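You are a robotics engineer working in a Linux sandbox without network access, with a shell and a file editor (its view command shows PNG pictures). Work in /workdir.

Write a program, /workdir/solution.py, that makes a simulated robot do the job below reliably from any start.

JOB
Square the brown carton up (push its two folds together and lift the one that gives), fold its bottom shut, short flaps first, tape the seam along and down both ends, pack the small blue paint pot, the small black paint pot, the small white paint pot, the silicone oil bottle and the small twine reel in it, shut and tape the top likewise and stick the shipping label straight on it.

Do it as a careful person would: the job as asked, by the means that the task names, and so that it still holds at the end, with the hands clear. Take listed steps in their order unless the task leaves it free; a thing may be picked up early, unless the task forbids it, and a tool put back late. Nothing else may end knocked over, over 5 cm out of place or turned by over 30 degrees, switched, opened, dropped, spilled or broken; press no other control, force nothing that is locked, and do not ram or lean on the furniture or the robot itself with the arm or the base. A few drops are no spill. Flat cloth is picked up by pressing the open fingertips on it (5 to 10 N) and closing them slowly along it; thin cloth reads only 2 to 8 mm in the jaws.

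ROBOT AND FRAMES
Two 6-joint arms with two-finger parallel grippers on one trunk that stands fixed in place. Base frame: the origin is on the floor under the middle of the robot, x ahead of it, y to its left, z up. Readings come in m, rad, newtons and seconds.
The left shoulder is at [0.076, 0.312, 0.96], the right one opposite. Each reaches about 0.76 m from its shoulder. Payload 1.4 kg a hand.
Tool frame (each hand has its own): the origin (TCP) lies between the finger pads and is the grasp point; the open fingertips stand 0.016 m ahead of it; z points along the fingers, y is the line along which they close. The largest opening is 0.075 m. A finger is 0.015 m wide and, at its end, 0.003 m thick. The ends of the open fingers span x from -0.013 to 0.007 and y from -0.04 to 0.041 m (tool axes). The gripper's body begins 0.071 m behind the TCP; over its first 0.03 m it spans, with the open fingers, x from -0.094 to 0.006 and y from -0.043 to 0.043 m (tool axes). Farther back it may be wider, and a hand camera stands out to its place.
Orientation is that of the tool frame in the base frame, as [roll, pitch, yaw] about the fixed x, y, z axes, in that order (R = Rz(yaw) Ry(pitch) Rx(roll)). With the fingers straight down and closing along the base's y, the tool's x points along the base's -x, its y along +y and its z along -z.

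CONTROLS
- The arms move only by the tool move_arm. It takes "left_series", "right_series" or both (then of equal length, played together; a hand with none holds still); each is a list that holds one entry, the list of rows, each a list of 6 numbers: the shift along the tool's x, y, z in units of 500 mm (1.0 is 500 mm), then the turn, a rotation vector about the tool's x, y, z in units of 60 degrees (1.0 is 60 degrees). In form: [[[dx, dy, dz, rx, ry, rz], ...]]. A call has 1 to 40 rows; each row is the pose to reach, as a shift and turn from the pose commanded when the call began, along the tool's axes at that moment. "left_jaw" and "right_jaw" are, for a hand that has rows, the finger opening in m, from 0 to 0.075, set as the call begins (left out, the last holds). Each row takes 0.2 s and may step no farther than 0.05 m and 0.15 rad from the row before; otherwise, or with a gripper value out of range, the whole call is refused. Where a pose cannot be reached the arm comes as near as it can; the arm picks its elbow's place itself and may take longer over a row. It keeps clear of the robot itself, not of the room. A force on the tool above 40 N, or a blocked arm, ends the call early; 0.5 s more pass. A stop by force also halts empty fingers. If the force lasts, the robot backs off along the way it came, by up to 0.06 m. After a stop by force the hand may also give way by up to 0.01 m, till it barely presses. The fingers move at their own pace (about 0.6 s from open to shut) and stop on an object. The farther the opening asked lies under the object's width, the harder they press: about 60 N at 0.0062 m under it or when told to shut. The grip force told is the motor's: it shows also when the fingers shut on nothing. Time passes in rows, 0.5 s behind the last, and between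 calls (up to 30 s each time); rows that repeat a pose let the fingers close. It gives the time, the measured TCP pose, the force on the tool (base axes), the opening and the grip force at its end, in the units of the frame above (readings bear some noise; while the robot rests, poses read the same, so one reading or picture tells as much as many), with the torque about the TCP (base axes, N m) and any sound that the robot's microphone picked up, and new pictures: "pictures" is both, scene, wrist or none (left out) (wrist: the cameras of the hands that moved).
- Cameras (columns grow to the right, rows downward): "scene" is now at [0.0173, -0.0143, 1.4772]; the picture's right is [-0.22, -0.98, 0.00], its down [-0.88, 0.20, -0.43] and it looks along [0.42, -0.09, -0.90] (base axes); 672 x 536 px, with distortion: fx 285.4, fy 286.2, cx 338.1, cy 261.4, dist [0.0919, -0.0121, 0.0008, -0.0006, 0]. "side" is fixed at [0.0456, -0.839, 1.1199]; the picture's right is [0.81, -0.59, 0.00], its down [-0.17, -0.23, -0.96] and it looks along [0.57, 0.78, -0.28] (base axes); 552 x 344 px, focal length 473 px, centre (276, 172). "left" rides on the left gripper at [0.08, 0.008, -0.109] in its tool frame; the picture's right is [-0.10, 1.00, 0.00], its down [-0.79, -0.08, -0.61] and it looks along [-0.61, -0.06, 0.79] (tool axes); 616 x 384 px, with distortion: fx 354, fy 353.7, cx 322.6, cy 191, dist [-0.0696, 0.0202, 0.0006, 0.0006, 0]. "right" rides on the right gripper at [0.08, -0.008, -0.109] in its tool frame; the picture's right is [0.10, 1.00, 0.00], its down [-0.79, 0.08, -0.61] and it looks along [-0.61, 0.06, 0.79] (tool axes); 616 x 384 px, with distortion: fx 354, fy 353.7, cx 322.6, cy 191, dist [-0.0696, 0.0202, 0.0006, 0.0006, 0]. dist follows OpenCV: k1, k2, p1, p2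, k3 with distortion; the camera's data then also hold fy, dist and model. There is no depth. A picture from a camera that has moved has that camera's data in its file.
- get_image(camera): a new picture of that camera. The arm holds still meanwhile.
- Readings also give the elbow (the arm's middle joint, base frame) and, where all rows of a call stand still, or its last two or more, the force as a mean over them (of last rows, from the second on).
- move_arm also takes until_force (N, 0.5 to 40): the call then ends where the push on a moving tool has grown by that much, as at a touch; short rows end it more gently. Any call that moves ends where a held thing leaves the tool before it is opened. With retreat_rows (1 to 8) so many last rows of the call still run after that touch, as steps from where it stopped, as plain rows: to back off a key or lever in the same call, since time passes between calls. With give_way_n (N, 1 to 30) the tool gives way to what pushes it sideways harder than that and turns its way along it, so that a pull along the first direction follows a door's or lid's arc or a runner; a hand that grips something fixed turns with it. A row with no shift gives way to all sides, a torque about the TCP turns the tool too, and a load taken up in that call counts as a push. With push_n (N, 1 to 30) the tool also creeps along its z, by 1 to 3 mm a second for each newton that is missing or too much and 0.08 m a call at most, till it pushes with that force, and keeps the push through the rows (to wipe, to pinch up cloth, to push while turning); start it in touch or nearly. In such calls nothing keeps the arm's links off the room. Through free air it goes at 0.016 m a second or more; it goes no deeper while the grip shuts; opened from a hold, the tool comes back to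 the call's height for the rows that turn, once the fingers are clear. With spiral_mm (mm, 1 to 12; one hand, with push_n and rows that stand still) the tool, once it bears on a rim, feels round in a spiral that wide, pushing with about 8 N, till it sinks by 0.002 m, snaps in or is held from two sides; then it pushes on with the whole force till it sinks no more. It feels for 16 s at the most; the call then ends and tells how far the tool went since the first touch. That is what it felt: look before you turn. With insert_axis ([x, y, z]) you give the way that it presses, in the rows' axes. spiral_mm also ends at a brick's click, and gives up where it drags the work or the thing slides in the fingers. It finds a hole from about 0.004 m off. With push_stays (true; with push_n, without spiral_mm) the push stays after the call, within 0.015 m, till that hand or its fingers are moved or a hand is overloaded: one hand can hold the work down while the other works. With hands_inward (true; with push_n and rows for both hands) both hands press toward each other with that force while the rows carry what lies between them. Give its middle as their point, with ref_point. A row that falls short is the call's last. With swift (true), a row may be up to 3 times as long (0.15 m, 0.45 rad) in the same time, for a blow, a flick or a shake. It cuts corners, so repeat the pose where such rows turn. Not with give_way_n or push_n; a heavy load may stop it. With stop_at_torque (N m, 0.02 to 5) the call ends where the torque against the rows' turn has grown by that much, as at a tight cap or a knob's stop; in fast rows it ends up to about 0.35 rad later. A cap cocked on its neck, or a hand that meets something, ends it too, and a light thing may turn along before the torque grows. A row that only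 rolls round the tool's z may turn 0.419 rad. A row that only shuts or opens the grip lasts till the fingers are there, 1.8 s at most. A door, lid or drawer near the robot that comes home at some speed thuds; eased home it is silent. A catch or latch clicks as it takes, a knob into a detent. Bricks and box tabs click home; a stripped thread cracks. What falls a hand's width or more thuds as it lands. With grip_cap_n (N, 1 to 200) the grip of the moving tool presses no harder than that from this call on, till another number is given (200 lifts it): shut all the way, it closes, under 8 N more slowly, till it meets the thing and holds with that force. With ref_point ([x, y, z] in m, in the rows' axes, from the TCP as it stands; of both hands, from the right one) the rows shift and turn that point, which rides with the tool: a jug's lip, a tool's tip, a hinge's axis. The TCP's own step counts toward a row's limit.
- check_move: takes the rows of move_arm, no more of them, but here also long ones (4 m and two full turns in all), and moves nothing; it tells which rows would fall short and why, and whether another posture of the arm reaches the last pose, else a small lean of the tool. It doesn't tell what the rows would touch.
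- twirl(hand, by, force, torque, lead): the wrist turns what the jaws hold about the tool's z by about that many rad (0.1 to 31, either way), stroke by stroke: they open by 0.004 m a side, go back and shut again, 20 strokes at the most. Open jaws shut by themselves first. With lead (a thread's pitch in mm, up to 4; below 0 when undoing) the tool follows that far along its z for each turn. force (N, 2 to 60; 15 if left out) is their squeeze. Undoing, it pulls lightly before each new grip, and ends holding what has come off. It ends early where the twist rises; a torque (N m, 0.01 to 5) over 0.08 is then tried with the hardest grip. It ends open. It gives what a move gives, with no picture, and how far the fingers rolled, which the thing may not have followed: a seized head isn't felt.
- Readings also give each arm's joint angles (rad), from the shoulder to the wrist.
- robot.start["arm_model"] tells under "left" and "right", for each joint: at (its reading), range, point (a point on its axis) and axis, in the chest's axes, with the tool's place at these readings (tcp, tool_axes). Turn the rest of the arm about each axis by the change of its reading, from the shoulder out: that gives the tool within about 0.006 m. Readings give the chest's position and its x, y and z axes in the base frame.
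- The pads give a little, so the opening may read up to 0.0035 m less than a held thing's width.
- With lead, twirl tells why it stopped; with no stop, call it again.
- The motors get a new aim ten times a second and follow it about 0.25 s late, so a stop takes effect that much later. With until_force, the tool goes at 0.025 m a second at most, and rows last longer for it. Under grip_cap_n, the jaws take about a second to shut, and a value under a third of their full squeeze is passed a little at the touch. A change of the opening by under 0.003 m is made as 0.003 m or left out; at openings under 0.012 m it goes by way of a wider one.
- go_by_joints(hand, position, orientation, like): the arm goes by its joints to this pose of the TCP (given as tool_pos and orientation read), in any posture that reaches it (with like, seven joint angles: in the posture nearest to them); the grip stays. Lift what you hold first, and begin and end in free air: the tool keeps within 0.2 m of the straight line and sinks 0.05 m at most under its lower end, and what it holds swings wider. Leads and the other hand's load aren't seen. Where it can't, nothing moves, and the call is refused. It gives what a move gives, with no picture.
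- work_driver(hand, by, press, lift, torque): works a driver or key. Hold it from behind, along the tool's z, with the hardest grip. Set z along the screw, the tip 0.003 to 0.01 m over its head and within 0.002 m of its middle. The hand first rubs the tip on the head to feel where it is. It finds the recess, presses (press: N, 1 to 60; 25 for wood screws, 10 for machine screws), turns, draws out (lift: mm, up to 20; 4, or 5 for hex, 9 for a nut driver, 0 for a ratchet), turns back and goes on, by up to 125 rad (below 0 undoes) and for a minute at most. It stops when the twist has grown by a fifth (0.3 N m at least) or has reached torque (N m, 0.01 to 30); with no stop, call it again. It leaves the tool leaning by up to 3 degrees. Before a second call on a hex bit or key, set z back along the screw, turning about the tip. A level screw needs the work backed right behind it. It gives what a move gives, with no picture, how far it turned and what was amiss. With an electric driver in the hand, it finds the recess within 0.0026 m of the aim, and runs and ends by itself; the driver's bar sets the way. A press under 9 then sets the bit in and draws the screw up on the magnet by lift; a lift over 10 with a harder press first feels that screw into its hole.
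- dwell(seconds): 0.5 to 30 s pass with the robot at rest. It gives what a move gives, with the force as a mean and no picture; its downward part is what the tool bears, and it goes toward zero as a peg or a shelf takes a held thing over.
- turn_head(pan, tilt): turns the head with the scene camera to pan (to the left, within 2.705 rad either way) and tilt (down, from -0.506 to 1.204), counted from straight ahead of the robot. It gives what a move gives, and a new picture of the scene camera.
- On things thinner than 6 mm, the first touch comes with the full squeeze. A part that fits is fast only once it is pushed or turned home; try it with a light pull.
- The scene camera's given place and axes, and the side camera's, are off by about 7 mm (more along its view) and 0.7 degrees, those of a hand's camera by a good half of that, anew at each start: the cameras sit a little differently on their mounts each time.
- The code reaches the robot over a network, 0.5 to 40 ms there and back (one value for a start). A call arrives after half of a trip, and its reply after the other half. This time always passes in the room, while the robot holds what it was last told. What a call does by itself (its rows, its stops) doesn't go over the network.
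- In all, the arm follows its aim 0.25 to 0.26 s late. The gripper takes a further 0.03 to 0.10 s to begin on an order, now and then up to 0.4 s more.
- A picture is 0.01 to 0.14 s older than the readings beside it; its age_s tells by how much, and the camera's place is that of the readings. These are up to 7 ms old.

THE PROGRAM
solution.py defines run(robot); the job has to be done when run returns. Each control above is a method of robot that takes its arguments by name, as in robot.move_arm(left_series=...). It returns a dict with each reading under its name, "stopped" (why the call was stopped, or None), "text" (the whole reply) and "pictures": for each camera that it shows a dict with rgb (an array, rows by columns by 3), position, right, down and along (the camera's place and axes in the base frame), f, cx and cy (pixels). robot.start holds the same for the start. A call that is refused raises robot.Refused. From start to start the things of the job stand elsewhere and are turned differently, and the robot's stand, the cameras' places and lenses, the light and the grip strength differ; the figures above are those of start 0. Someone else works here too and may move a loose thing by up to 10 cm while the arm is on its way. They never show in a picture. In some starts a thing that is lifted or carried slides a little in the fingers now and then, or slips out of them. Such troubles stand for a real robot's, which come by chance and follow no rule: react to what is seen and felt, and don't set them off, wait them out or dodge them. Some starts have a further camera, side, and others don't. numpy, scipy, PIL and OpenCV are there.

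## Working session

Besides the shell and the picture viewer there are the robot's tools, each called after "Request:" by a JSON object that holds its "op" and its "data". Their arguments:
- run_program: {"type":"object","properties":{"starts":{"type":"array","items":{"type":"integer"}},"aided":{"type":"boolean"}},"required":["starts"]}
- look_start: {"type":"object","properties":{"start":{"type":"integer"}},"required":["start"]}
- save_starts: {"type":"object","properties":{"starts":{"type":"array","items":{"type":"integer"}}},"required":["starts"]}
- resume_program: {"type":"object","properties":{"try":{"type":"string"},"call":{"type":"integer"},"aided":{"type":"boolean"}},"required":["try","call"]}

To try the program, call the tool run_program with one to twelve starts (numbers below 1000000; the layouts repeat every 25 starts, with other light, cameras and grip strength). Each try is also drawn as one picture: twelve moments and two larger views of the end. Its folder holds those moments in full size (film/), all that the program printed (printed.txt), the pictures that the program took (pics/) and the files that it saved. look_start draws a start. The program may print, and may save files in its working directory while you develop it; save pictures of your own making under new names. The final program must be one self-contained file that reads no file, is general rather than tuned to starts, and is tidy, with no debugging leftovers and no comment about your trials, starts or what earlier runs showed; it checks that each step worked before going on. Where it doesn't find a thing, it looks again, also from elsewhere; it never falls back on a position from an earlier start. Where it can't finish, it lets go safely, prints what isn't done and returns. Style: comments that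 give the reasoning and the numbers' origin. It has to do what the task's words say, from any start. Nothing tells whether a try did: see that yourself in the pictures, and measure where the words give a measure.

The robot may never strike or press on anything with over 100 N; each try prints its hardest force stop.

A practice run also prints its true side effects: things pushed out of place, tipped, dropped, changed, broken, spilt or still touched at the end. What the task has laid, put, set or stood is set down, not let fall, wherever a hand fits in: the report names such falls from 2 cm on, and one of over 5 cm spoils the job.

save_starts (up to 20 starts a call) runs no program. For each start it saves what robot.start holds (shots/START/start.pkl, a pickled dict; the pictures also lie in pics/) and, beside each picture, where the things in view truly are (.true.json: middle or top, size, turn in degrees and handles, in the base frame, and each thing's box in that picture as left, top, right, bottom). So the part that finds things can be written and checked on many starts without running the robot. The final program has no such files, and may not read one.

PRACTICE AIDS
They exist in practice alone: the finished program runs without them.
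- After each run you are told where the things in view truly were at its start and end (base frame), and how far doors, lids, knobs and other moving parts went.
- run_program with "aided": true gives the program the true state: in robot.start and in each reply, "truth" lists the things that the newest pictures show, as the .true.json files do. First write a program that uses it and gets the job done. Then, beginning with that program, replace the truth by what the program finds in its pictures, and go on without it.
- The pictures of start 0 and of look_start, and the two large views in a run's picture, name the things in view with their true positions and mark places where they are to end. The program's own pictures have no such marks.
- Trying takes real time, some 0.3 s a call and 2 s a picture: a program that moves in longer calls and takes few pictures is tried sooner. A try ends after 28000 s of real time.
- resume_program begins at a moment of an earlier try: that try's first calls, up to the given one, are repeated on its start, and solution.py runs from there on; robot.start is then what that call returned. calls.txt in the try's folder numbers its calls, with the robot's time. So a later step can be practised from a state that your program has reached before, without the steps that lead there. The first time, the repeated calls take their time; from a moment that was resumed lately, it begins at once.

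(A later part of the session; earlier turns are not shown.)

```bash
cd /workdir && sed -n 420,800p src/p5_job.py
```

```text
        arm.go(moved(arm.pose, UP * 0.06), step=0.02)
        self.carton = Standing(goal @ frame([HALF_WIDTH, 0, 0]), UPRIGHT if taped else BOTTOM_UP, self.square)
        self.park()
        self.locate_carton()

    # ----- The flaps -----

    def hover_over(self, arm, pose_of, jaw=0.0):
        """Bring a hand over a pose on the carton."""
        self.approach(self.locate_carton, lambda: arm.travel(moved(pose_of(), UP * 0.035), self.clutter(), jaw))

    def spread_near_flap(self):
        """Turning over can leave it leaning in: 5 degrees are not to be seen, but stop the short flaps."""
        arm, carton = self.right, self.carton

        def pose(x, z=0.055):
            return touching(carton.point(x, -0.02, z), carton.aim(0, 10, -90))

        self.hover_over(arm, lambda: pose(0, 0.07))
        # That bends it out by 18 degrees, of which about half stay.
        arm.lead([pose(x) for x in (0, -0.05, -0.088, -0.088)], 4)
        trace('spread', carton.pose)  #dev
        arm.go(pose(-0.04), pose(-0.03, 0.12))
        carton.flaps[NEAR] = -5

    def pinch_flap(self, side):
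        """Pinch an upright flap with slanting fingers, which bends it in by 45 degrees.

        A mere push would slide the carton. Returns the hand's pose for any angle of the flap.
        """
        arm, carton = self.right, self.carton

        def pinching(way, angle, hand=None):
            slant, roll, place = way
            return frame(app(carton.flap(side, angle), [0, place, FLAP - 0.015]),
                         carton.flap(side, hand or angle)[:3, :3] @ Rx(slant) @ aim(0, 0, roll))

        def poses(way):
            astride = pinching(way, carton.flaps[side] + 14, 45)
            return [moved(astride, UP * 0.07), astride, pinching(way, 45), pinching(way, 75 if side == FAR else 45)]

        # The far flap is taken from the right, clear of the near flap and of the left hand.
        ways = (itertools.product((35, 40, 45, 50), [90], [-0.08]) if side == FAR else
                itertools.product(range(-40, 41, 10), (-90, 90), np.arange(-3, 4) * 0.01))
        plates = carton.plates(carton.pose, carton.square, *carton.flaps)
        way = arm.choose(ways, poses, [] if side == FAR else plates[:3 * side + 1] + plates[3 * side + 2:], 0.06,
                         cost=lambda way: -way[0] / 1000 if side == FAR else abs(way[0]) / 1000 + abs(way[2]) / 2)[0]
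        if VERBOSE: print('   way', side, way, np.round(arm.chosen, 3))  #dev
        self.approach(self.locate_carton, lambda: arm.travel(poses(way)[0], self.clutter(), 0.07))
        over, astride, bent, _ = poses(way)
        arm.lead([blend(over, astride, 0.6), astride], 4)
        for share, jaw in ((0.4, 0.04), (0.8, 0.02), (1, 0.004)):
            arm.lead([blend(astride, bent, share)], 4, jaw=jaw)
        trace(f'bent {arm.squeeze}', carton.pose)  #dev
        carton.flaps[side] = 45
        return lambda angle, hand=None: pinching(way, angle, hand)

    def release_flap(self, side, pinching, rest):
        """Let a pinched flap spring back to its rest, and draw the fingers off it without a touch."""
        arm, loose = self.right, pinching(rest, 45)
        arm.go(pinching(45), step=0.012)
        arm.grip(0.03)
        arm.go(loose, jaw=0.03 + (45 - min(rest, 45)) * 0.0017, step=0.01)
        out = moved(loose, 0.05 * self.carton.flap(side, 40)[:3, 2])
        arm.go(out, moved(out, UP * 0.05), step=0.02)
        trace('left', self.carton.pose)  #dev
        self.carton.flaps[side] = rest

    def start_flap(self, side):
        """Bend a short flap in so far that it can be pressed down from above."""
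        if self.carton.flaps[side] < 12:
            if side == LEFT and self.carton.rim == UPRIGHT or self.misses:
                self.spread_near_flap()
            self.release_flap(side, self.pinch_flap(side), STARTED)
            # On its way in between the long flaps it has pulled the carton halfway square.
            self.carton.square = (self.carton.square + 90) / 2

    def crease_flap(self, side):
        """Fold a short flap on down into the carton, so far that it springs back only to shut."""
        arm, carton, k = self.right, self.carton, 1 if side == LEFT else -1

        def shape(angle):
            # On its way down between the long walls the flap pulls the carton square.
            return Standing(carton.pose, carton.rim, np.interp(angle, [10, 110], [carton.square, 88]))

        def pressing(angle):
            lean = np.interp(angle, [56, 110], [35, 0])
            R = shape(angle).flap(side)[:3, :3] @ Rz(-90 * k) @ Rx(lean * k) @ aim(0, 10)
            return shape(angle).folding(side, angle, R, 0.033 * k, edges=OPEN_EDGE * [1, k, 1])

        self.start_flap(side)
        angles = carton.way_down(side, 56)
        self.hover_over(arm, lambda: pressing(angles[0]), 0.075)
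        arm.lead([moved(pressing(angles[0]), UP * 0.012), *map(pressing, angles)], 9)
        trace('56', carton.pose)  #dev
        if arm.pose[2, 3] > pressing(56)[2, 3] + 0.022:
            carton.flaps[side] = 0
            raise Trouble('a flap does not bend')
        arm.lead([pressing(angle) for angle in range(64, 129, 8)], 12)
        trace('128', carton.pose)  #dev
        # The other finger comes down outside the wall. 11 mm between them make 170 degrees.
        astride = touching(app(shape(128).flap(side), [-0.008, 0.033 * k, -0.036]), pressing(128)[:3, :3])
        for share in (0.25, 0.5, 0.75, 1):
            arm.lead([blend(pressing(128), astride, share)], 12, jaw=0.075 - 0.05 * share)
        arm.grip(0.011)
        caught = arm.squeeze > 0.7  # the crease pushes back with 2 N
        trace(f'pinched {arm.squeeze}', carton.pose)  #dev
        arm.grip(0.04)
        arm.go(moved(arm.pose, UP * 0.02), jaw=0.06, step=0.01)
        arm.go(moved(arm.pose, UP * 0.12), step=0.02)
        trace('out', carton.pose)  #dev
        if not caught:
            raise Trouble('the flap has slipped past the fingers')
        carton.flaps[side], carton.square = 95, 88

    def fold(self, arm, side, poses_of):
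        """Push a flap down through poses that lie 8 degrees apart, and hold it there."""
        carton, poses = self.carton, poses_of()
        arm.lead([moved(poses[0], UP * 0.012), *poses[:-7]], 10)
        trace('half', carton.pose)  #dev
        # Up to here the push is mostly sideways, and the carton may have slid by 15 mm.
        carton.flaps[side] = max(carton.flaps[side], 30)
        self.locate_carton(True, free=[])
        arm.lead(poses_of()[-7:], 12)
        trace('down', carton.pose)  #dev
        if app(arm.pose, TIP)[2] > carton.point(0, 0, 0.024)[2]:
            raise Trouble('a flap does not go down')
        carton.flaps[side] = 90

    def hold_right_flap(self):
        """Over the packed things the right flap cannot be creased, so the right hand holds it shut."""
        carton = self.carton

        def poses():
            # At the end the hand swings round to the right, out of the near flap's way.
            first, last = frame(R=carton.aim(-40, 17, -120)), frame(R=carton.aim(35, 18, -55))
            return ([carton.folding(RIGHT, angle, first[:3, :3], 0.035) for angle in carton.way_down(RIGHT, 88)]
                    + [touching(app(carton.flap(RIGHT, angle), [0, 0.035, 0.056]), blend(first, last, share)[:3, :3])
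                       for angle, share in ((92, 0.5), (96, 1))])

        self.start_flap(RIGHT)
        self.hover_over(self.right, lambda: poses()[0])
        self.fold(self.right, RIGHT, poses)

    def fold_near_flap(self):
        """The left hand folds it, while the right one holds the right flap shut or the far one still."""
        left, right, carton = self.left, self.right, self.carton

        def poses():
            return [carton.folding(NEAR, angle, carton.aim(-80, 52, -90), -0.045)
                    for angle in (*carton.way_down(NEAR, 88), 92, 92)]

        holding, pinching = carton.rim == UPRIGHT and carton.flaps[NEAR] < 25, None
        if holding:
            carton.flaps[RIGHT] = min(carton.flaps[RIGHT], SPRUNG)
            self.hold_right_flap()
        elif carton.flaps[FAR] < FOLDED:
            pinching = self.pinch_flap(FAR)
        self.locate_carton(True, free=[left])
        way = poses()
        left.travel(moved(way[0], UP * 0.035), self.clutter(), 0)
        self.fold(left, NEAR, poses)
        left.go(way[-6], moved(way[-9], UP * 0.06), step=0.02)
        carton.flaps[NEAR] = SPRUNG
        self.park(left)
        if pinching:
            self.locate_carton(True, free=[left])
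            self.fold_far_flap(pinching)
        elif holding:
            right.go(moved(right.pose, [0, -0.02, 0.12]))

    def fold_far_flap(self, pinching=None):
        pinching = pinching or self.pinch_flap(FAR)
        # At 80 degrees the lower finger meets the short flap.
        self.right.lead([pinching(angle) for angle in (56, 68, 80, 80)], 6, step=0.012)
        trace('far', self.carton.pose)  #dev
        self.right.go(pinching(62), step=0.012)
        self.release_flap(FAR, pinching, SPRUNG - 6)

    def fold_flaps(self):
        """Fold those flaps that stand open, the short ones first."""
        carton = self.carton
        steps = [(LEFT, lambda: self.crease_flap(LEFT)), (RIGHT, lambda: self.crease_flap(RIGHT)),
                 (NEAR, self.fold_near_flap), (FAR, self.fold_far_flap)]
        for side, step in steps:
            # Over the packed things the right flap is folded together with the near one.
            if (side in carton.in_view() and carton.flaps[side] < (70 if side % 2 else FOLDED)
                    and (side != RIGHT or carton.rim == BOTTOM_UP)):
                self.place_carton(self.home, 0.035 if carton.rim == UPRIGHT or side != LEFT else 0.045)
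                step()
                self.park()
                self.locate_carton()
                if carton.flaps[side] < 30:
                    raise Trouble('a flap still stands open')

    def press_flaps(self):
        """The shut right fingers lie across both long flaps and press them down near the right end.

        The flaps' sideways pushes cancel, so that the empty carton stays where it is.
        """
        arm, carton = self.right, self.carton

        def poses(lean):
            heights = *np.linspace(FLAP * np.cos(np.radians(carton.flaps[FAR])), CARD, 6), CARD
            # The near flap's edge does not slide along the fingers, so they follow its arc.
            return [touching(carton.point(np.interp(z, [CARD, 0.02, 0.04], [0.06, 0.055, 0.042]), -0.055, z),
                             carton.aim(*lean, -90)) for z in heights]

        lean = arm.choose(itertools.product((0, 10, 20, 30), (50, 55, 60)), lambda lean: poses(lean)[::6],
                          cost=lambda lean: abs(lean[0] - 20) / 1000 + abs(lean[1] - 55) / 500)[0]
        if VERBOSE: print('   bar lean', lean, np.round(arm.chosen, 3))  #dev
        self.hover_over(arm, lambda: poses(lean)[0])
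        try:
            arm.lead(poses(lean), 9)
        except Blocked:
            # The fingers wedge between the flaps 20 degrees before these are shut, which is low enough.
            trace('blocked', carton.pose)  #dev
            arm.go(arm.pose, push=-5 * UP)
        trace('bar', carton.pose)  #dev
        if app(arm.pose, TIP)[2] > carton.point(0, 0, 0.032)[2]:
            raise Trouble('the long flaps do not go down')
        carton.flaps[[NEAR, FAR]] = 78

    def hold_flaps(self):
        """Each left fingertip keeps one long flap down near the left end, with 10 N between them.

        Sprung flaps lie too far apart to be caught by them, so the right hand presses them down first.
        """
        arm, carton, opening = self.left, self.carton, 0.044

        def poses():
            # Leaning less, the hand would not reach; from 50 degrees on the fingertips lose their hold.
            return [touching(app(carton.flap(NEAR, angle), [0, -0.072, 0.055]), carton.aim(-68, 37),
                             HEEL - [0, opening / 2, 0]) for angle in (*carton.way_down(NEAR, 88), 92, 92)]

        sprung = carton.flaps[FAR] < 70
        if sprung:
            self.press_flaps()
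        self.approach(lambda near: self.locate_carton(near, [arm]) if near else carton.pose,
                      lambda: arm.travel(moved(poses()[0], UP * 0.035), self.clutter(), opening))
        arm.lead([moved(poses()[0], UP * 0.012), *poses()], 12, part=HEEL)
        # The push to the right stands against the roller's.
        arm.go(arm.pose, push=carton.pose[:3, :3] @ [0, -2.5, -10], part=HEEL, step=0.01)
        trace(f'held {np.degrees(np.arccos(-arm.pose[2, 2])):.0f}', carton.pose)  #dev
        # The short flaps under them may keep them 10 degrees up, till the roller comes.
        if app(arm.pose, HEEL)[2] > carton.point(0, 0, 0.027)[2]:
            raise Trouble('the long flaps do not go down')
        carton.flaps = SHUT.copy()
        if sprung:
            self.right.go(moved(self.right.pose, UP * 0.05), step=0.015)
            self.park(self.right)
        self.locate_carton(True, free=[self.right])
        if carton.flaps.min() < 70:
            raise Trouble('a flap still stands open')
        x, y, _ = app(inv(carton.pose) @ arm.pose, HEEL)
        if abs(x) > 0.014 or not 0.045 < y < 0.095:
            raise Trouble('the carton has slid from under the fingers')

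    # ----- Taping -----

    def tape_half(self):
        """Lay a strip from halfway down the right wall, over the edge, to 40 mm past the middle.

        The gun cannot be brought down the left wall, so the carton is turned round for the other half.
        """
        left, right, carton = self.left, self.right, self.carton
        self.move_gun(self.gun_rest)
        if self.misses and carton.flaps.min() > 70 and not self.tape_fault():
            return
        self.fold_flaps()
        self.place_carton(self.home, 0.025)
        self.hold_flaps()
        self.take_gun(WORKING_GRIP, free=[right])
        roller = Roller(right, carton, self.grip, self.asides[0])
        right.travel(roller.pose(-0.16, 0.01), self.clutter())
        trace_gun('there')  #dev
        right.lead([roller.pose(-0.16, 0.01)] * 2, 12)
        roller = Roller(right, carton, self.see_gun_in_hand(), self.asides[0])
        # The wall is 101 mm high, and the top's strip has to begin on bare card, above the bottom's.
        start = -0.05 if carton.rim == BOTTOM_UP else -0.045
        right.lead([roller.pose(-0.135, z) for z in (-0.025, start, start)], 12)
        self.rig.heard = ''  #dev
        wall = roller.climb(start)
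        trace('corner', carton.pose)  #dev
        roller.run(wall + 0.06)
        # By now the tape holds the flaps, and the gun needs the left hand's place.
        left.go(left.pose, moved(left.pose, carton.pose[:3, :3] @ [0, 0.07, 0.02]), step=0.02)
        self.park(left)
        roller.run(0.04)
        trace('laid', carton.pose)  #dev
        # Lifting the gun draws the tape across the blade.
        right.go(roller.pose(0.04, 0.045), roller.pose(0.04, 0.14), step=0.015)
        if VERBOSE: print('   heard', self.rig.heard.count('rip'), self.rig.heard.count('snap'))  #dev
        trace_gun('cut')  #dev
        self.put_gun(self.gun_rest)
        self.park()
        self.locate_carton()
        fault = self.tape_fault()
        if fault:
            self.asides.append(self.asides.pop(0))
            raise Trouble(fault)

    def tape_fault(self):
        """What is amiss with the strip on the right half, or None."""
        carton, picture = self.carton, self.look_at_end()
        taped = self.tape_on_end(picture)
        # The strip is 48 mm wide: 12 grid places, so 72 of them are 24 mm of its length.
        if (taped[:, 1] > carton.rim - 0.04).sum() < 72:
            return 'the tape does not run down the end'
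        seam = app(carton.pose, cuboid((-0.006, 0.006), np.arange(-0.095, 0.01, 0.005), [carton.rim + CARD]))
        for each in (picture, self.eye.scene()):
            # Where the tape mirrors a lamp it shows neither its own colour nor the card's.
            covered = each.at(np.maximum(each.layer('tape'), 1 - each.layer('card')), each.project(seam)).mean()
            print('   covered', round(covered, 2))  #dev
            if covered > 0.75:
                return None
        return 'the tape does not cover the seam'

    # ----- Packing -----

    def grasp(self, arm, item, foot, tilts=None):
        """The best tool pose on the top of an item that stands at foot, and its merit."""
        top = foot[:3, 3] + UP * item.grip
        if arm is self.right:
            # A lean across the fingers gains reach; as they shut, the item rocks into line with them.
            options = [(Rz(heading) @ Rx(lean) @ PACKING_AIM, lean / 150)
                       for heading in range(-120, -14, 15) for lean in (0, 5, 10, 15)]
        else:
            options = [(aim(arm.heading(top) + aside, tilt), abs(aside) / 1000 + tilt / 1000)
                       for aside in range(-45, 46, 15) for tilt in tilts or (15, 25, 35)]
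        (R, _), merit = arm.choose(options, lambda option: [frame(top + UP * z, option[0]) for z in (0, 0.05)],
                                   self.clutter(item), ITEM_JAW, cost=lambda option: option[1])
        return frame(top, R), merit

    def take_item(self, arm, item, tilts=None):
        def pose():
            return self.grasp(arm, item, self.items[item], tilts)[0]

        def hover():
            # 20 mm toward the camera's side, so that it sees the whole item.
            arm.travel(moved(pose() @ frame([0.02, 0, 0]), UP * 0.05), self.clutter(), ITEM_JAW)

        self.approach(lambda near: self.locate_item(item, near and arm), hover)
        grasp = pose()
        if VERBOSE: print('   grasp', arm.name, np.round(arm.chosen, 3))  #dev
        arm.lead([moved(grasp, UP * z) for z in (0.04, 0.025, 0.01, 0, 0)], 6)
        if arm.grip(0, ITEM_GRIP) > item.held + 0.004:
            # Too deep: the fingertips are on its shoulder.
            arm.grip(0.06)
            arm.lead([moved(grasp, UP * 0.006)] * 2, 6)
            arm.grip(0)
        if abs(arm.opening - item.held) > 0.005:
            raise Trouble(f'the fingers missed the {item.name}')
        trace('grip', self.items[item])  #dev
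        # One ball holds all of it that hangs below the fingers; each weighs under 1 N.
        arm.load = Load([*grasp[2, :3] * (0.02 - item.grip), 0.032], 0.6)
        self.in_hand, self.taken_at = item, grasp
        arm.go(moved(grasp, UP * 0.05), step=0.015)
        self.feel_item(arm)

    def feel_item(self, arm):
        if arm.opening < self.in_hand.held / 2:
            raise Trouble(f'the {self.in_hand.name} has slipped out of the fingers')

    def let_go_item(self, arm, jaw):
        self.feel_item(arm)
        self.in_hand, arm.load = None, Load()
        arm.grip(jaw)

    def set_down(self, arm, pose):
        """Stand the held item on the bench, with the tool at this pose."""
        arm.travel(moved(pose, UP * 0.04), self.clutter(self.in_hand))
        arm.lead([moved(pose, UP * z) for z in (0.02, 0.006, -0.002)], 5, step=0.012)
        self.let_go_item(arm, ITEM_JAW)
        arm.go(moved(pose, UP * 0.06), step=0.02)

    def relay(self, item):
        """The left hand brings an item to the free place at which the right one takes it best."""
        arm, picture, start = self.left, self.eye.scene(), self.items[item]
        places = [ground(picture, x, y) for x in np.arange(self.edge + 0.04, 0.55, 0.015)
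                  for y in np.arange(-0.15, 0.2, 0.015) if np.hypot(x - SHOULDER[0], y + SHOULDER[1]) < 0.56]
```

```bash
cd /workdir && sed -n 800,1170p src/p5_job.py
```

```text
                  for y in np.arange(-0.15, 0.2, 0.015) if np.hypot(x - SHOULDER[0], y + SHOULDER[1]) < 0.56]
        places = [foot for foot, even in places if even > 0.8]
        if not places:
            raise Trouble('there is no free place between the hands')
        goal = max(places, key=lambda foot: sum(self.grasp(hand, item, foot)[1] for hand in self.rig.arms)
                   - 0.2 * apart(foot, start))
        tilts = max(([15], [25], [35]), key=lambda tilts: sum(self.grasp(arm, item, foot, tilts)[1]
                                                              for foot in (start, goal)))
        if VERBOSE: print('   relay', goal[:3, 3], len(places), tilts, [round(self.grasp(hand, item, goal)[1], 2) for hand in self.rig.arms])  #dev
        self.take_item(arm, item, tilts)
        self.set_down(arm, self.grasp(arm, item, goal, tilts)[0])
        self.items[item] = goal
        self.park(arm)

    def pack(self, item):
        arm, carton = self.right, self.carton
        if item not in self.items:
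            return
        self.place_carton(self.home, 0.035)
        picture = self.eye.scene()
        for each in self.items:
            self.locate_item(each, picture=picture)
        if self.grasp(arm, item, self.items[item])[1] < -0.2:
            self.relay(item)
        self.take_item(arm, item)
        x, y, lean = SLOTS[ITEMS.index(item)]

        def holding(share, z, pitch=0.0):
            """The tool pose with the item's lowest edge z above the floor, that far toward its place."""
            foot = [share * x, np.interp(share, [0, 0.7], [-0.045, y]),
                    2 * CARD + z + item.width / 2 * abs(np.sin(np.radians(share * lean)))]
            return carton.pose @ frame(foot, Rx(pitch) @ Ry(-share * lean) @ Rz(-90)) @ frame(UP * item.grip, PACKING_AIM)

        def way_in():
            # In between the flaps, then aside while still above what is packed. There the hand
            # stands upright for a while, so that the fingers' backs pass the left flap's edge.
            return [holding(0, 0.195), holding(0, 0.14), holding(0.4, 0.1, 9), holding(0.7, 0.075, 9),
                    holding(0.9, 0.04), holding(1, 0.008), holding(1, -0.001)]

        self.approach(lambda near: self.locate_carton(near, [self.left]) if near else carton.pose,
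                      lambda: arm.travel(way_in()[0], self.clutter(item)))
        self.feel_item(arm)
        arm.lead(way_in(), 5)
        trace('in', carton.pose)  #dev
        self.feel_item(arm)
        if arm.pose[2, 3] > way_in()[-1][2, 3] + 0.018:
            raise Trouble(f"the {item.name} does not come down on the carton's floor")
        self.let_go_item(arm, item.held + 0.014)
        del self.items[item]
        arm.go(*way_in()[-3::-1], step=0.02)
        self.park()

    # ----- The label -----

    def take_label(self):
        """Pinch the end that stands out from the feeder, and peel the label off upward."""
        arm = self.left

        def locate(near):
            self.feeder = self.track('label', feeder, self.feeder, range(-30, 31, 15)).pose
            return self.feeder

        def pinch(x, z=0.0):
            # The free end curls up by as much as 20 mm.
            return self.feeder @ frame([x, 0, 0.01 + z], aim(0, 78, 90))

        self.approach(locate, lambda: arm.travel(pinch(-0.12, 0.025), self.clutter(), 0.055))
        # The fingertips take 7 mm of it, and more after a miss; the feeder begins 17 mm before them.
        depth = -0.061 + 0.004 * min(self.misses, 3)
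        arm.lead([pinch(x) for x in (-0.1, -0.1, -0.075, depth, depth)])
        trace('at', self.feeder)  #dev
        arm.grip(0, FULL_GRIP)
        arm.go(pinch(depth - 0.005, 0.02), pinch(-0.09, 0.045), pinch(-0.15, 0.085), step=0.01)
        trace('peeled', self.feeder)  #dev
        picture = self.eye.scene()
        far_end = app(self.feeder, cuboid(np.arange(0.03, 0.055, 0.005), np.arange(-0.03, 0.031, 0.005), [0]))
        print('   on feeder', picture.at(picture.layer('white'), picture.project(far_end)).mean().round(2))  #dev
        if picture.at(picture.layer('white'), picture.project(far_end)).mean() > 0.4:
            raise Trouble('the label is still on its feeder')
        arm.load = Load([0, 0, 0.07, 0.05], 0.01)

    def stick_label(self):
        """The left hand lays it along the seam; the right fingertips hold it, then dab it down."""
        left, right, carton = self.left, self.right, self.carton

        def laying(y, z):
            return touching(carton.point(LABEL_ASIDE, y, CARD + z), carton.aim(-90, 70, 90))

        def dabbing(y, z):
            return touching(carton.point(LABEL_ASIDE, y, CARD + z), carton.aim(90, 15))

        def dab(y):
            right.lead([dabbing(y, 0.018)])
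            right.go(dabbing(y, 0), push=-7 * UP, step=0.01)

        if not left.load.weight:
            self.place_carton(self.home)
            self.take_label()
        self.approach(lambda near: self.locate_carton(near, [right]),
                      lambda: left.travel(laying(0.04, 0.11), self.clutter()))
        # Its free end hangs down, touches first and sticks; the hand gives way as the rest comes down.
        left.lead([laying(y, z) for y, z in ((0.03, 0.08), (0.03, 0.06), (0.036, 0.04), (0.04, 0.025), (0.04, 0.015))], 5)
        trace('laid', carton.pose)  #dev
        right.travel(dabbing(-0.035, 0.04), self.clutter(), 0.035)
        dab(-0.035)
        trace('held', carton.pose)  #dev
        left.load = Load()
        left.grip(0.006)
        left.go(*[laying(0.04 + out, 0.015 + out / 5) for out in (0.015, 0.03, 0.06)], step=0.005)
        left.go(laying(0.14, 0.08))
        self.park(left)
        for y in (-0.035, -0.012, 0.012, 0.035):
            if y > -0.03:
                dab(y)
            right.go(dabbing(y, 0.025))
        self.park()
        trace('end', carton.pose)  #dev

    def check_label(self):
        top = self.locate_carton() @ frame([LABEL_ASIDE, 0, UPRIGHT + CARD], Rz(90))
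        off = inv(top) @ self.find('label', label, top, (0.06, 0.06), (-20, 0, 20)).pose
        print('   label', (off[:2, 3] * 1000).round(), round(yaw_of(off), 1))  #dev
        if abs(yaw_of(off)) > 8 or abs(off[0, 3]) > HALF_LENGTH - 0.057 or abs(off[1, 3]) > 0.02:
            raise Trouble('the label does not lie straight on the top')

    # ----- Turning the shut carton -----

    def wring(self, goal, by):
        """Squeeze two facing walls, bring the carton to the goal's place and turn it clockwise.

        The squeeze runs from the left hand to the right one. They reach from where it points ahead
        to where it points to the right, so one stroke turns the carton by about a quarter.
        """
        left, right, carton = self.left, self.right, self.carton

        def hands(place, heading, out=0.0, up=0.0):
            half = (HALF_WIDTH, HALF_LENGTH)[quarters % 2]
            M = frame(place + UP * (carton.rim - 0.03 + up), Rz(heading))
            # The fingertips stand 8 mm to either side, so that the squeeze helps the turn.
            aside = 0.008 * np.clip(by / 30, -1, 1)
            near, far = app(M, [[-half - 0.004 - out, 0.015 + aside, 0], [half + 0.006 + out, 0.015 - aside, 0.01]])
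            # Upright, the right hand can follow a quarter turn; leaning, both stay clear of open flaps.
            if by > 45:
                # The left one faces the near wall more squarely, as far as the trunk leaves it room.
                share, swing = np.interp(heading, [-100, 30], [0, 1]), np.interp(place[0], [0.43, 0.46], [0, 8])
                return (touching(near, aim(-68 + swing * share, 52 + 10 * share, 90)),
                        touching(far, aim(heading, 0), HEEL))
            return touching(near, aim(-68, 48, -90)), touching(far, aim(50, 45, 90))

        def start():
            return carton.pose[:3, 3], yaw_of(carton.pose @ frame(R=Rz(-90 * quarters)))

        def hover():
            # The left hand has the narrower way, so it goes first.
            left.travel(hands(*start(), 0.035)[0], self.clutter(), 0)
            right.travel(hands(*start(), 0.028, 0.05)[1], self.clutter(), 0)

        quarters = round((yaw_of(carton.pose) - by / 2 + (45 if by > 45 else 80)) / 90)
        self.approach(self.locate_carton, hover)
        (place, heading), end = start(), goal[:3, 3]
        self.rig.lead([hands(place, heading, out) for out in (0.028, 0.015)])
        # First along the squeeze, which cannot slip; the carton turns a tenth less than the hands.
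        line = Rz(heading)[:, 0]
        halfway = place + line * (line @ (end - place))
        way = [(place, heading)] + [(halfway + (end - halfway) * share, heading - 1.1 * by * share)
                                    for share in np.linspace(0, 1, 2 + int(abs(by) / 10))]
        targets = {left: [], right: []}
        for place, heading in way:
            for arm, pose, part in zip(self.rig.arms, hands(place, heading), (TIP, HEEL)):
                targets[arm].append(arm.target(pose, -5 * arm.side * Rz(heading)[:, 0], part))
        self.rig.play(targets, 0.013)
        trace('wrung', goal)  #dev
        carton.pose = frame(end, Rz(-by) @ carton.pose[:3, :3])
        away = [hands(end, heading, out, up) for out, up in ((0, 0), (0.025, 0), (0.03, 0.06))]
        self.rig.play({arm: [arm.target(pair[k]) for pair in away] for k, arm in enumerate(self.rig.arms)}, 0.02)

    def drag(self, goal):
        """Draw the carton by its upright right flap, and turn it by up to 30 degrees."""
        arm, carton = self.right, self.carton
        end = frame(goal[:3, 3], Rz(np.clip(wrapped(yaw_of(inv(carton.pose) @ goal), 180), -30, 30)) @ carton.pose[:3, :3])

        def pinching(way, place, up=0.0):
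            flap = place @ inv(carton.pose) @ carton.flap(RIGHT, carton.flaps[RIGHT])
            return frame(app(flap, [0, 0, FLAP - 0.018 + up]), flap[:3, :3] @ Rx(way[0]) @ aim(0, 0, way[1]))

        way = arm.choose(itertools.product(range(-50, 51, 10), (-90, 90)),
                         lambda way: [pinching(way, carton.pose, up) for up in (0, 0.06)],
                         carton.plates(carton.pose, carton.square, *carton.flaps)[:3 * RIGHT], 0.06,
                         cost=lambda way: abs(way[0]) / 1000 - arm.choose([end], lambda end: [pinching(way, end)])[1])[0]
        if VERBOSE: print('   drag', way, np.round(arm.chosen, 3))  #dev
        self.hover_over(arm, lambda: pinching(way, carton.pose, 0.02), 0.06)
        arm.lead([pinching(way, carton.pose, up) for up in (0.025, 0)], 4)
        if not 0.001 < arm.grip(0, FULL_GRIP) < 0.006:
            raise Trouble('the fingers missed the flap')
        arm.go(pinching(way, end), step=0.015)
        arm.lead([pinching(way, end)], 4)
        arm.grip(0.06)
        arm.go(pinching(way, end, 0.06), step=0.02)
        carton.pose = end

    def place_carton(self, goal, near_enough=0.022):
        for strokes in itertools.count():
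            self.locate_carton()
            carton = self.carton
            by = (yaw_of(carton.pose) - yaw_of(goal) + 45) % 360 - 45
            # The same tolerance holds for the middle and for what the turn does 0.15 m from it.
            if max(apart(carton.pose, goal), 0.15 * np.radians(abs(by))) < near_enough:
                return
            if strokes == 5:
                raise Trouble('the carton does not get to its place')
            # Till a short flap braces it, the carton shears when it is squeezed. Nearer than 0.4 m,
            # it leaves the left hand no room before the trunk.
            if carton.flaps.max() < 70 and (carton.rim == BOTTOM_UP or carton.pose[0, 3] < 0.4):
                self.drag(goal)
            else:
                # Across the robot's view the carton is longer, and the left hand needs room before it.
                farther = max(0.015, 0.45 - goal[0, 3]) if by > 110 else 0
                self.wring(moved(goal, [farther, 0, 0]), by if by < 110 else 93)
            self.park()

    def turn_round(self):
        self.place_carton(self.home @ frame(R=Rz(180)))
        self.carton.pose = self.carton.pose @ frame(R=Rz(180))

    def lay_down(self):
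        """Tip the carton over its far edge on to its side, between the fingertips of both hands."""
        carton, arms = self.carton, self.rig.arms
        self.place_carton(self.home)
        # Where that edge is and how far the carton is tipped. The fingertips cannot bear its whole
        # weight, so the edge stays on the bench. It is drawn near first, or it would end out of reach.
        way = ((HALF_WIDTH, 0), (0.06, 10), (0.03, 18), (0.005, 25), (0.005, 38), (0.005, 52), (0.005, 66),
               (0.003, 76), (-0.025, 88))

        def poses(arm, lean, out=0.0):
            heading, pitch, roll = lean
            # On the wall, 32 mm from its near edge and 30 mm from its lower one. The hands turn half as far.
            pinch = [-0.123, -arm.side * (HALF_LENGTH + 0.004 + out), 0.108]
            return [touching(app(carton.pose, Ry(angle) @ pinch + [x, 0, -0.003]),
                             carton.pose[:3, :3] @ Ry(pitch + angle / 2) @ aim(heading, 90, roll)) for x, angle in way]

        def lean(arm):
            # The hand stays out of the carton's swing. The right one meets the wall at a slant, with
            # one corner of a fingertip, about which the carton can turn without walking off.
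            swing = block(carton.pose, 0.34, 2 * HALF_LENGTH, 0.3)
            leans = (((40, 45, 50), (10, 20), (0, 30)) if arm is self.right else
                     (range(-65, -39, 5), (10, 20, 30), range(-90, 91, 30)))
            return arm.choose(itertools.product(*leans),
                              lambda lean: poses(arm, lean)[::2] + poses(arm, lean, 0.035)[:1],
                              [BENCH, swing, *self.clutter('carton')], behind=-0.025,
                              cost=lambda lean: (lean[0] + lean[1]) / 400)[0]

        leans = {arm: lean(arm) for arm in arms}
        print('   flip', *leans.values(), np.round(self.left.chosen, 3), np.round(self.right.chosen, 3))  #dev

        def hover():
            for arm in arms:
                arm.travel(poses(arm, leans[arm], 0.035)[0], self.clutter(), 0)

        self.approach(self.locate_carton, hover)
        self.rig.lead([[poses(arm, leans[arm], out)[0] for arm in arms] for out in (0.035, 0.015, 0.005)])
        across, ahead = carton.pose[:3, 1], {arm: ZERO for arm in arms}
        for pair in zip(*[poses(arm, leans[arm]) for arm in arms]):
            # 9 N of squeeze still let it turn between the fingertips.
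            self.rig.play({arm: [arm.target(moved(pose, ahead[arm]), 9 * arm.side * across)]
                           for arm, pose in zip(arms, pair)}, 0.013)
            # The joints' friction keeps a hand up to 25 mm behind; it is led by that, but not pressed down.
            for arm, pose in zip(arms, pair):
                miss = app(arm.pose, TIP) - app(pose, TIP)
                ahead[arm] = (ahead[arm] - miss + across * (across @ miss)).clip([-0.02, -0.02, -0.012], 0.025)
            trace('flip', carton.pose)  #dev
        self.rig.play({arm: [arm.target(moved(poses(arm, leans[arm], out)[-1], UP * up))
                             for out, up in ((0, 0), (0.035, 0), (0.035, 0.03))] for arm in arms}, 0.015)

    def turn_over(self):
        self.far_flaps, self.turning = SHUT, True
        if self.carton is not None and self.carton.rim == BOTTOM_UP:
            self.lay_down()
            self.see_which_way_up()
        if self.carton is None:
            self.stand_up()
            self.see_which_way_up()
        if self.carton is None or self.carton.rim != UPRIGHT:
            raise Trouble('the carton has not come upright')
        self.turning = False

    def steps(self):
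        def shut(end):
            return [(f'fold the {end} flaps', self.fold_flaps),
                    (f'tape the first half of the {end} seam', self.tape_half),
                    (f'turn the carton round for the rest of the {end} seam', self.turn_round),
                    (f'tape the second half of the {end} seam', self.tape_half)]

        return [('find the things', self.survey), ('make room', self.make_room),
                ('square the carton up', self.square_up), ('stand it up', self.set_up),
                *shut('bottom'), ('turn the carton over', self.turn_over),
                *[(f'pack the {item.name}', lambda item=item: self.pack(item)) for item in ITEMS],
                *shut('top'), ('stick the label on', self.stick_label),
                ('get the label straight', self.check_label), ('put the tape gun back', self.put_gun_back)]

    # ----- When a step does not come off -----

    def back_off(self, arm):
        """Take the strain off a hand, and draw it away from what it works on."""
        self.rig.play({arm: [arm.angles + arm.give(arm.angles)]})
        if arm.load.weight:
            arm.go(moved(arm.pose, UP * np.clip(TABLE + 0.25 - arm.pose[2, 3], 0.02, 0.2)), step=0.02)
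        elif apart(arm.pose, PARKED[arm.name]) > 0.06:
            if arm.squeeze > 0.7 and arm.opening > 0.001:
                arm.grip(min(arm.opening + 0.025, 0.075))
            arm.go(moved(arm.pose @ frame([0, 0, -0.04]), UP * 0.02), step=0.015)

    def let_go(self):
        """Bring the hands clear, and set down the gun or an item that they still hold."""
        def put_away(arm):
            if arm is self.right and self.grip is not None:
                if arm.opening > HANDLE[0]:
                    self.put_gun(self.gun)
                arm.load, self.grip = Load(), None
            elif self.in_hand and arm.load.weight:
                if arm.opening > self.in_hand.held / 2:
                    self.set_down(arm, self.taken_at)
                arm.load, self.in_hand = Load(), None

        for move, arm in itertools.product((self.back_off, put_away, self.park), (self.right, self.left)):
            try:
                move(arm)
            except Trouble as why:
                print(f'While letting go: {why}.')

    def take_stock(self):
        """After a mishap the carton may stand or lie in another way than is thought."""
        if self.edge is None:
            return
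        self.park()
        if self.turning:
            self.see_which_way_up()
        elif self.carton is None:
            self.see_open_carton()
        if self.carton is not None:
            self.see_flaps()

    def attempt(self, name, step):
        """Each step begins by looking at how things are, so it can simply be done again."""
        for self.misses in range(TRIES):
            try:
                if self.misses:
                    self.take_stock()
                step()
                return True
            except Trouble as why:
                print(f'Could not {name}: {why}.')
                print('FAILED', D.n, [f'{f.name}:{f.lineno}' for f in traceback.extract_tb(why.__traceback__)][1:])  #dev
                if not RETRY: return False  #dev
                self.let_go()
        return False


def run(robot):
    job = Job(robot)
    steps = job.steps()
    for done, (name, step) in enumerate(steps):
        if not job.attempt(name, step):
            left_over = steps[done:-1]
            if job.gun_rest is not None and not job.attempt(*steps[-1]):
                left_over.append(steps[-1])
            print('Not done: ' + '; '.join(name for name, _ in left_over) + '.')
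            return
    print('The job is done.')
```

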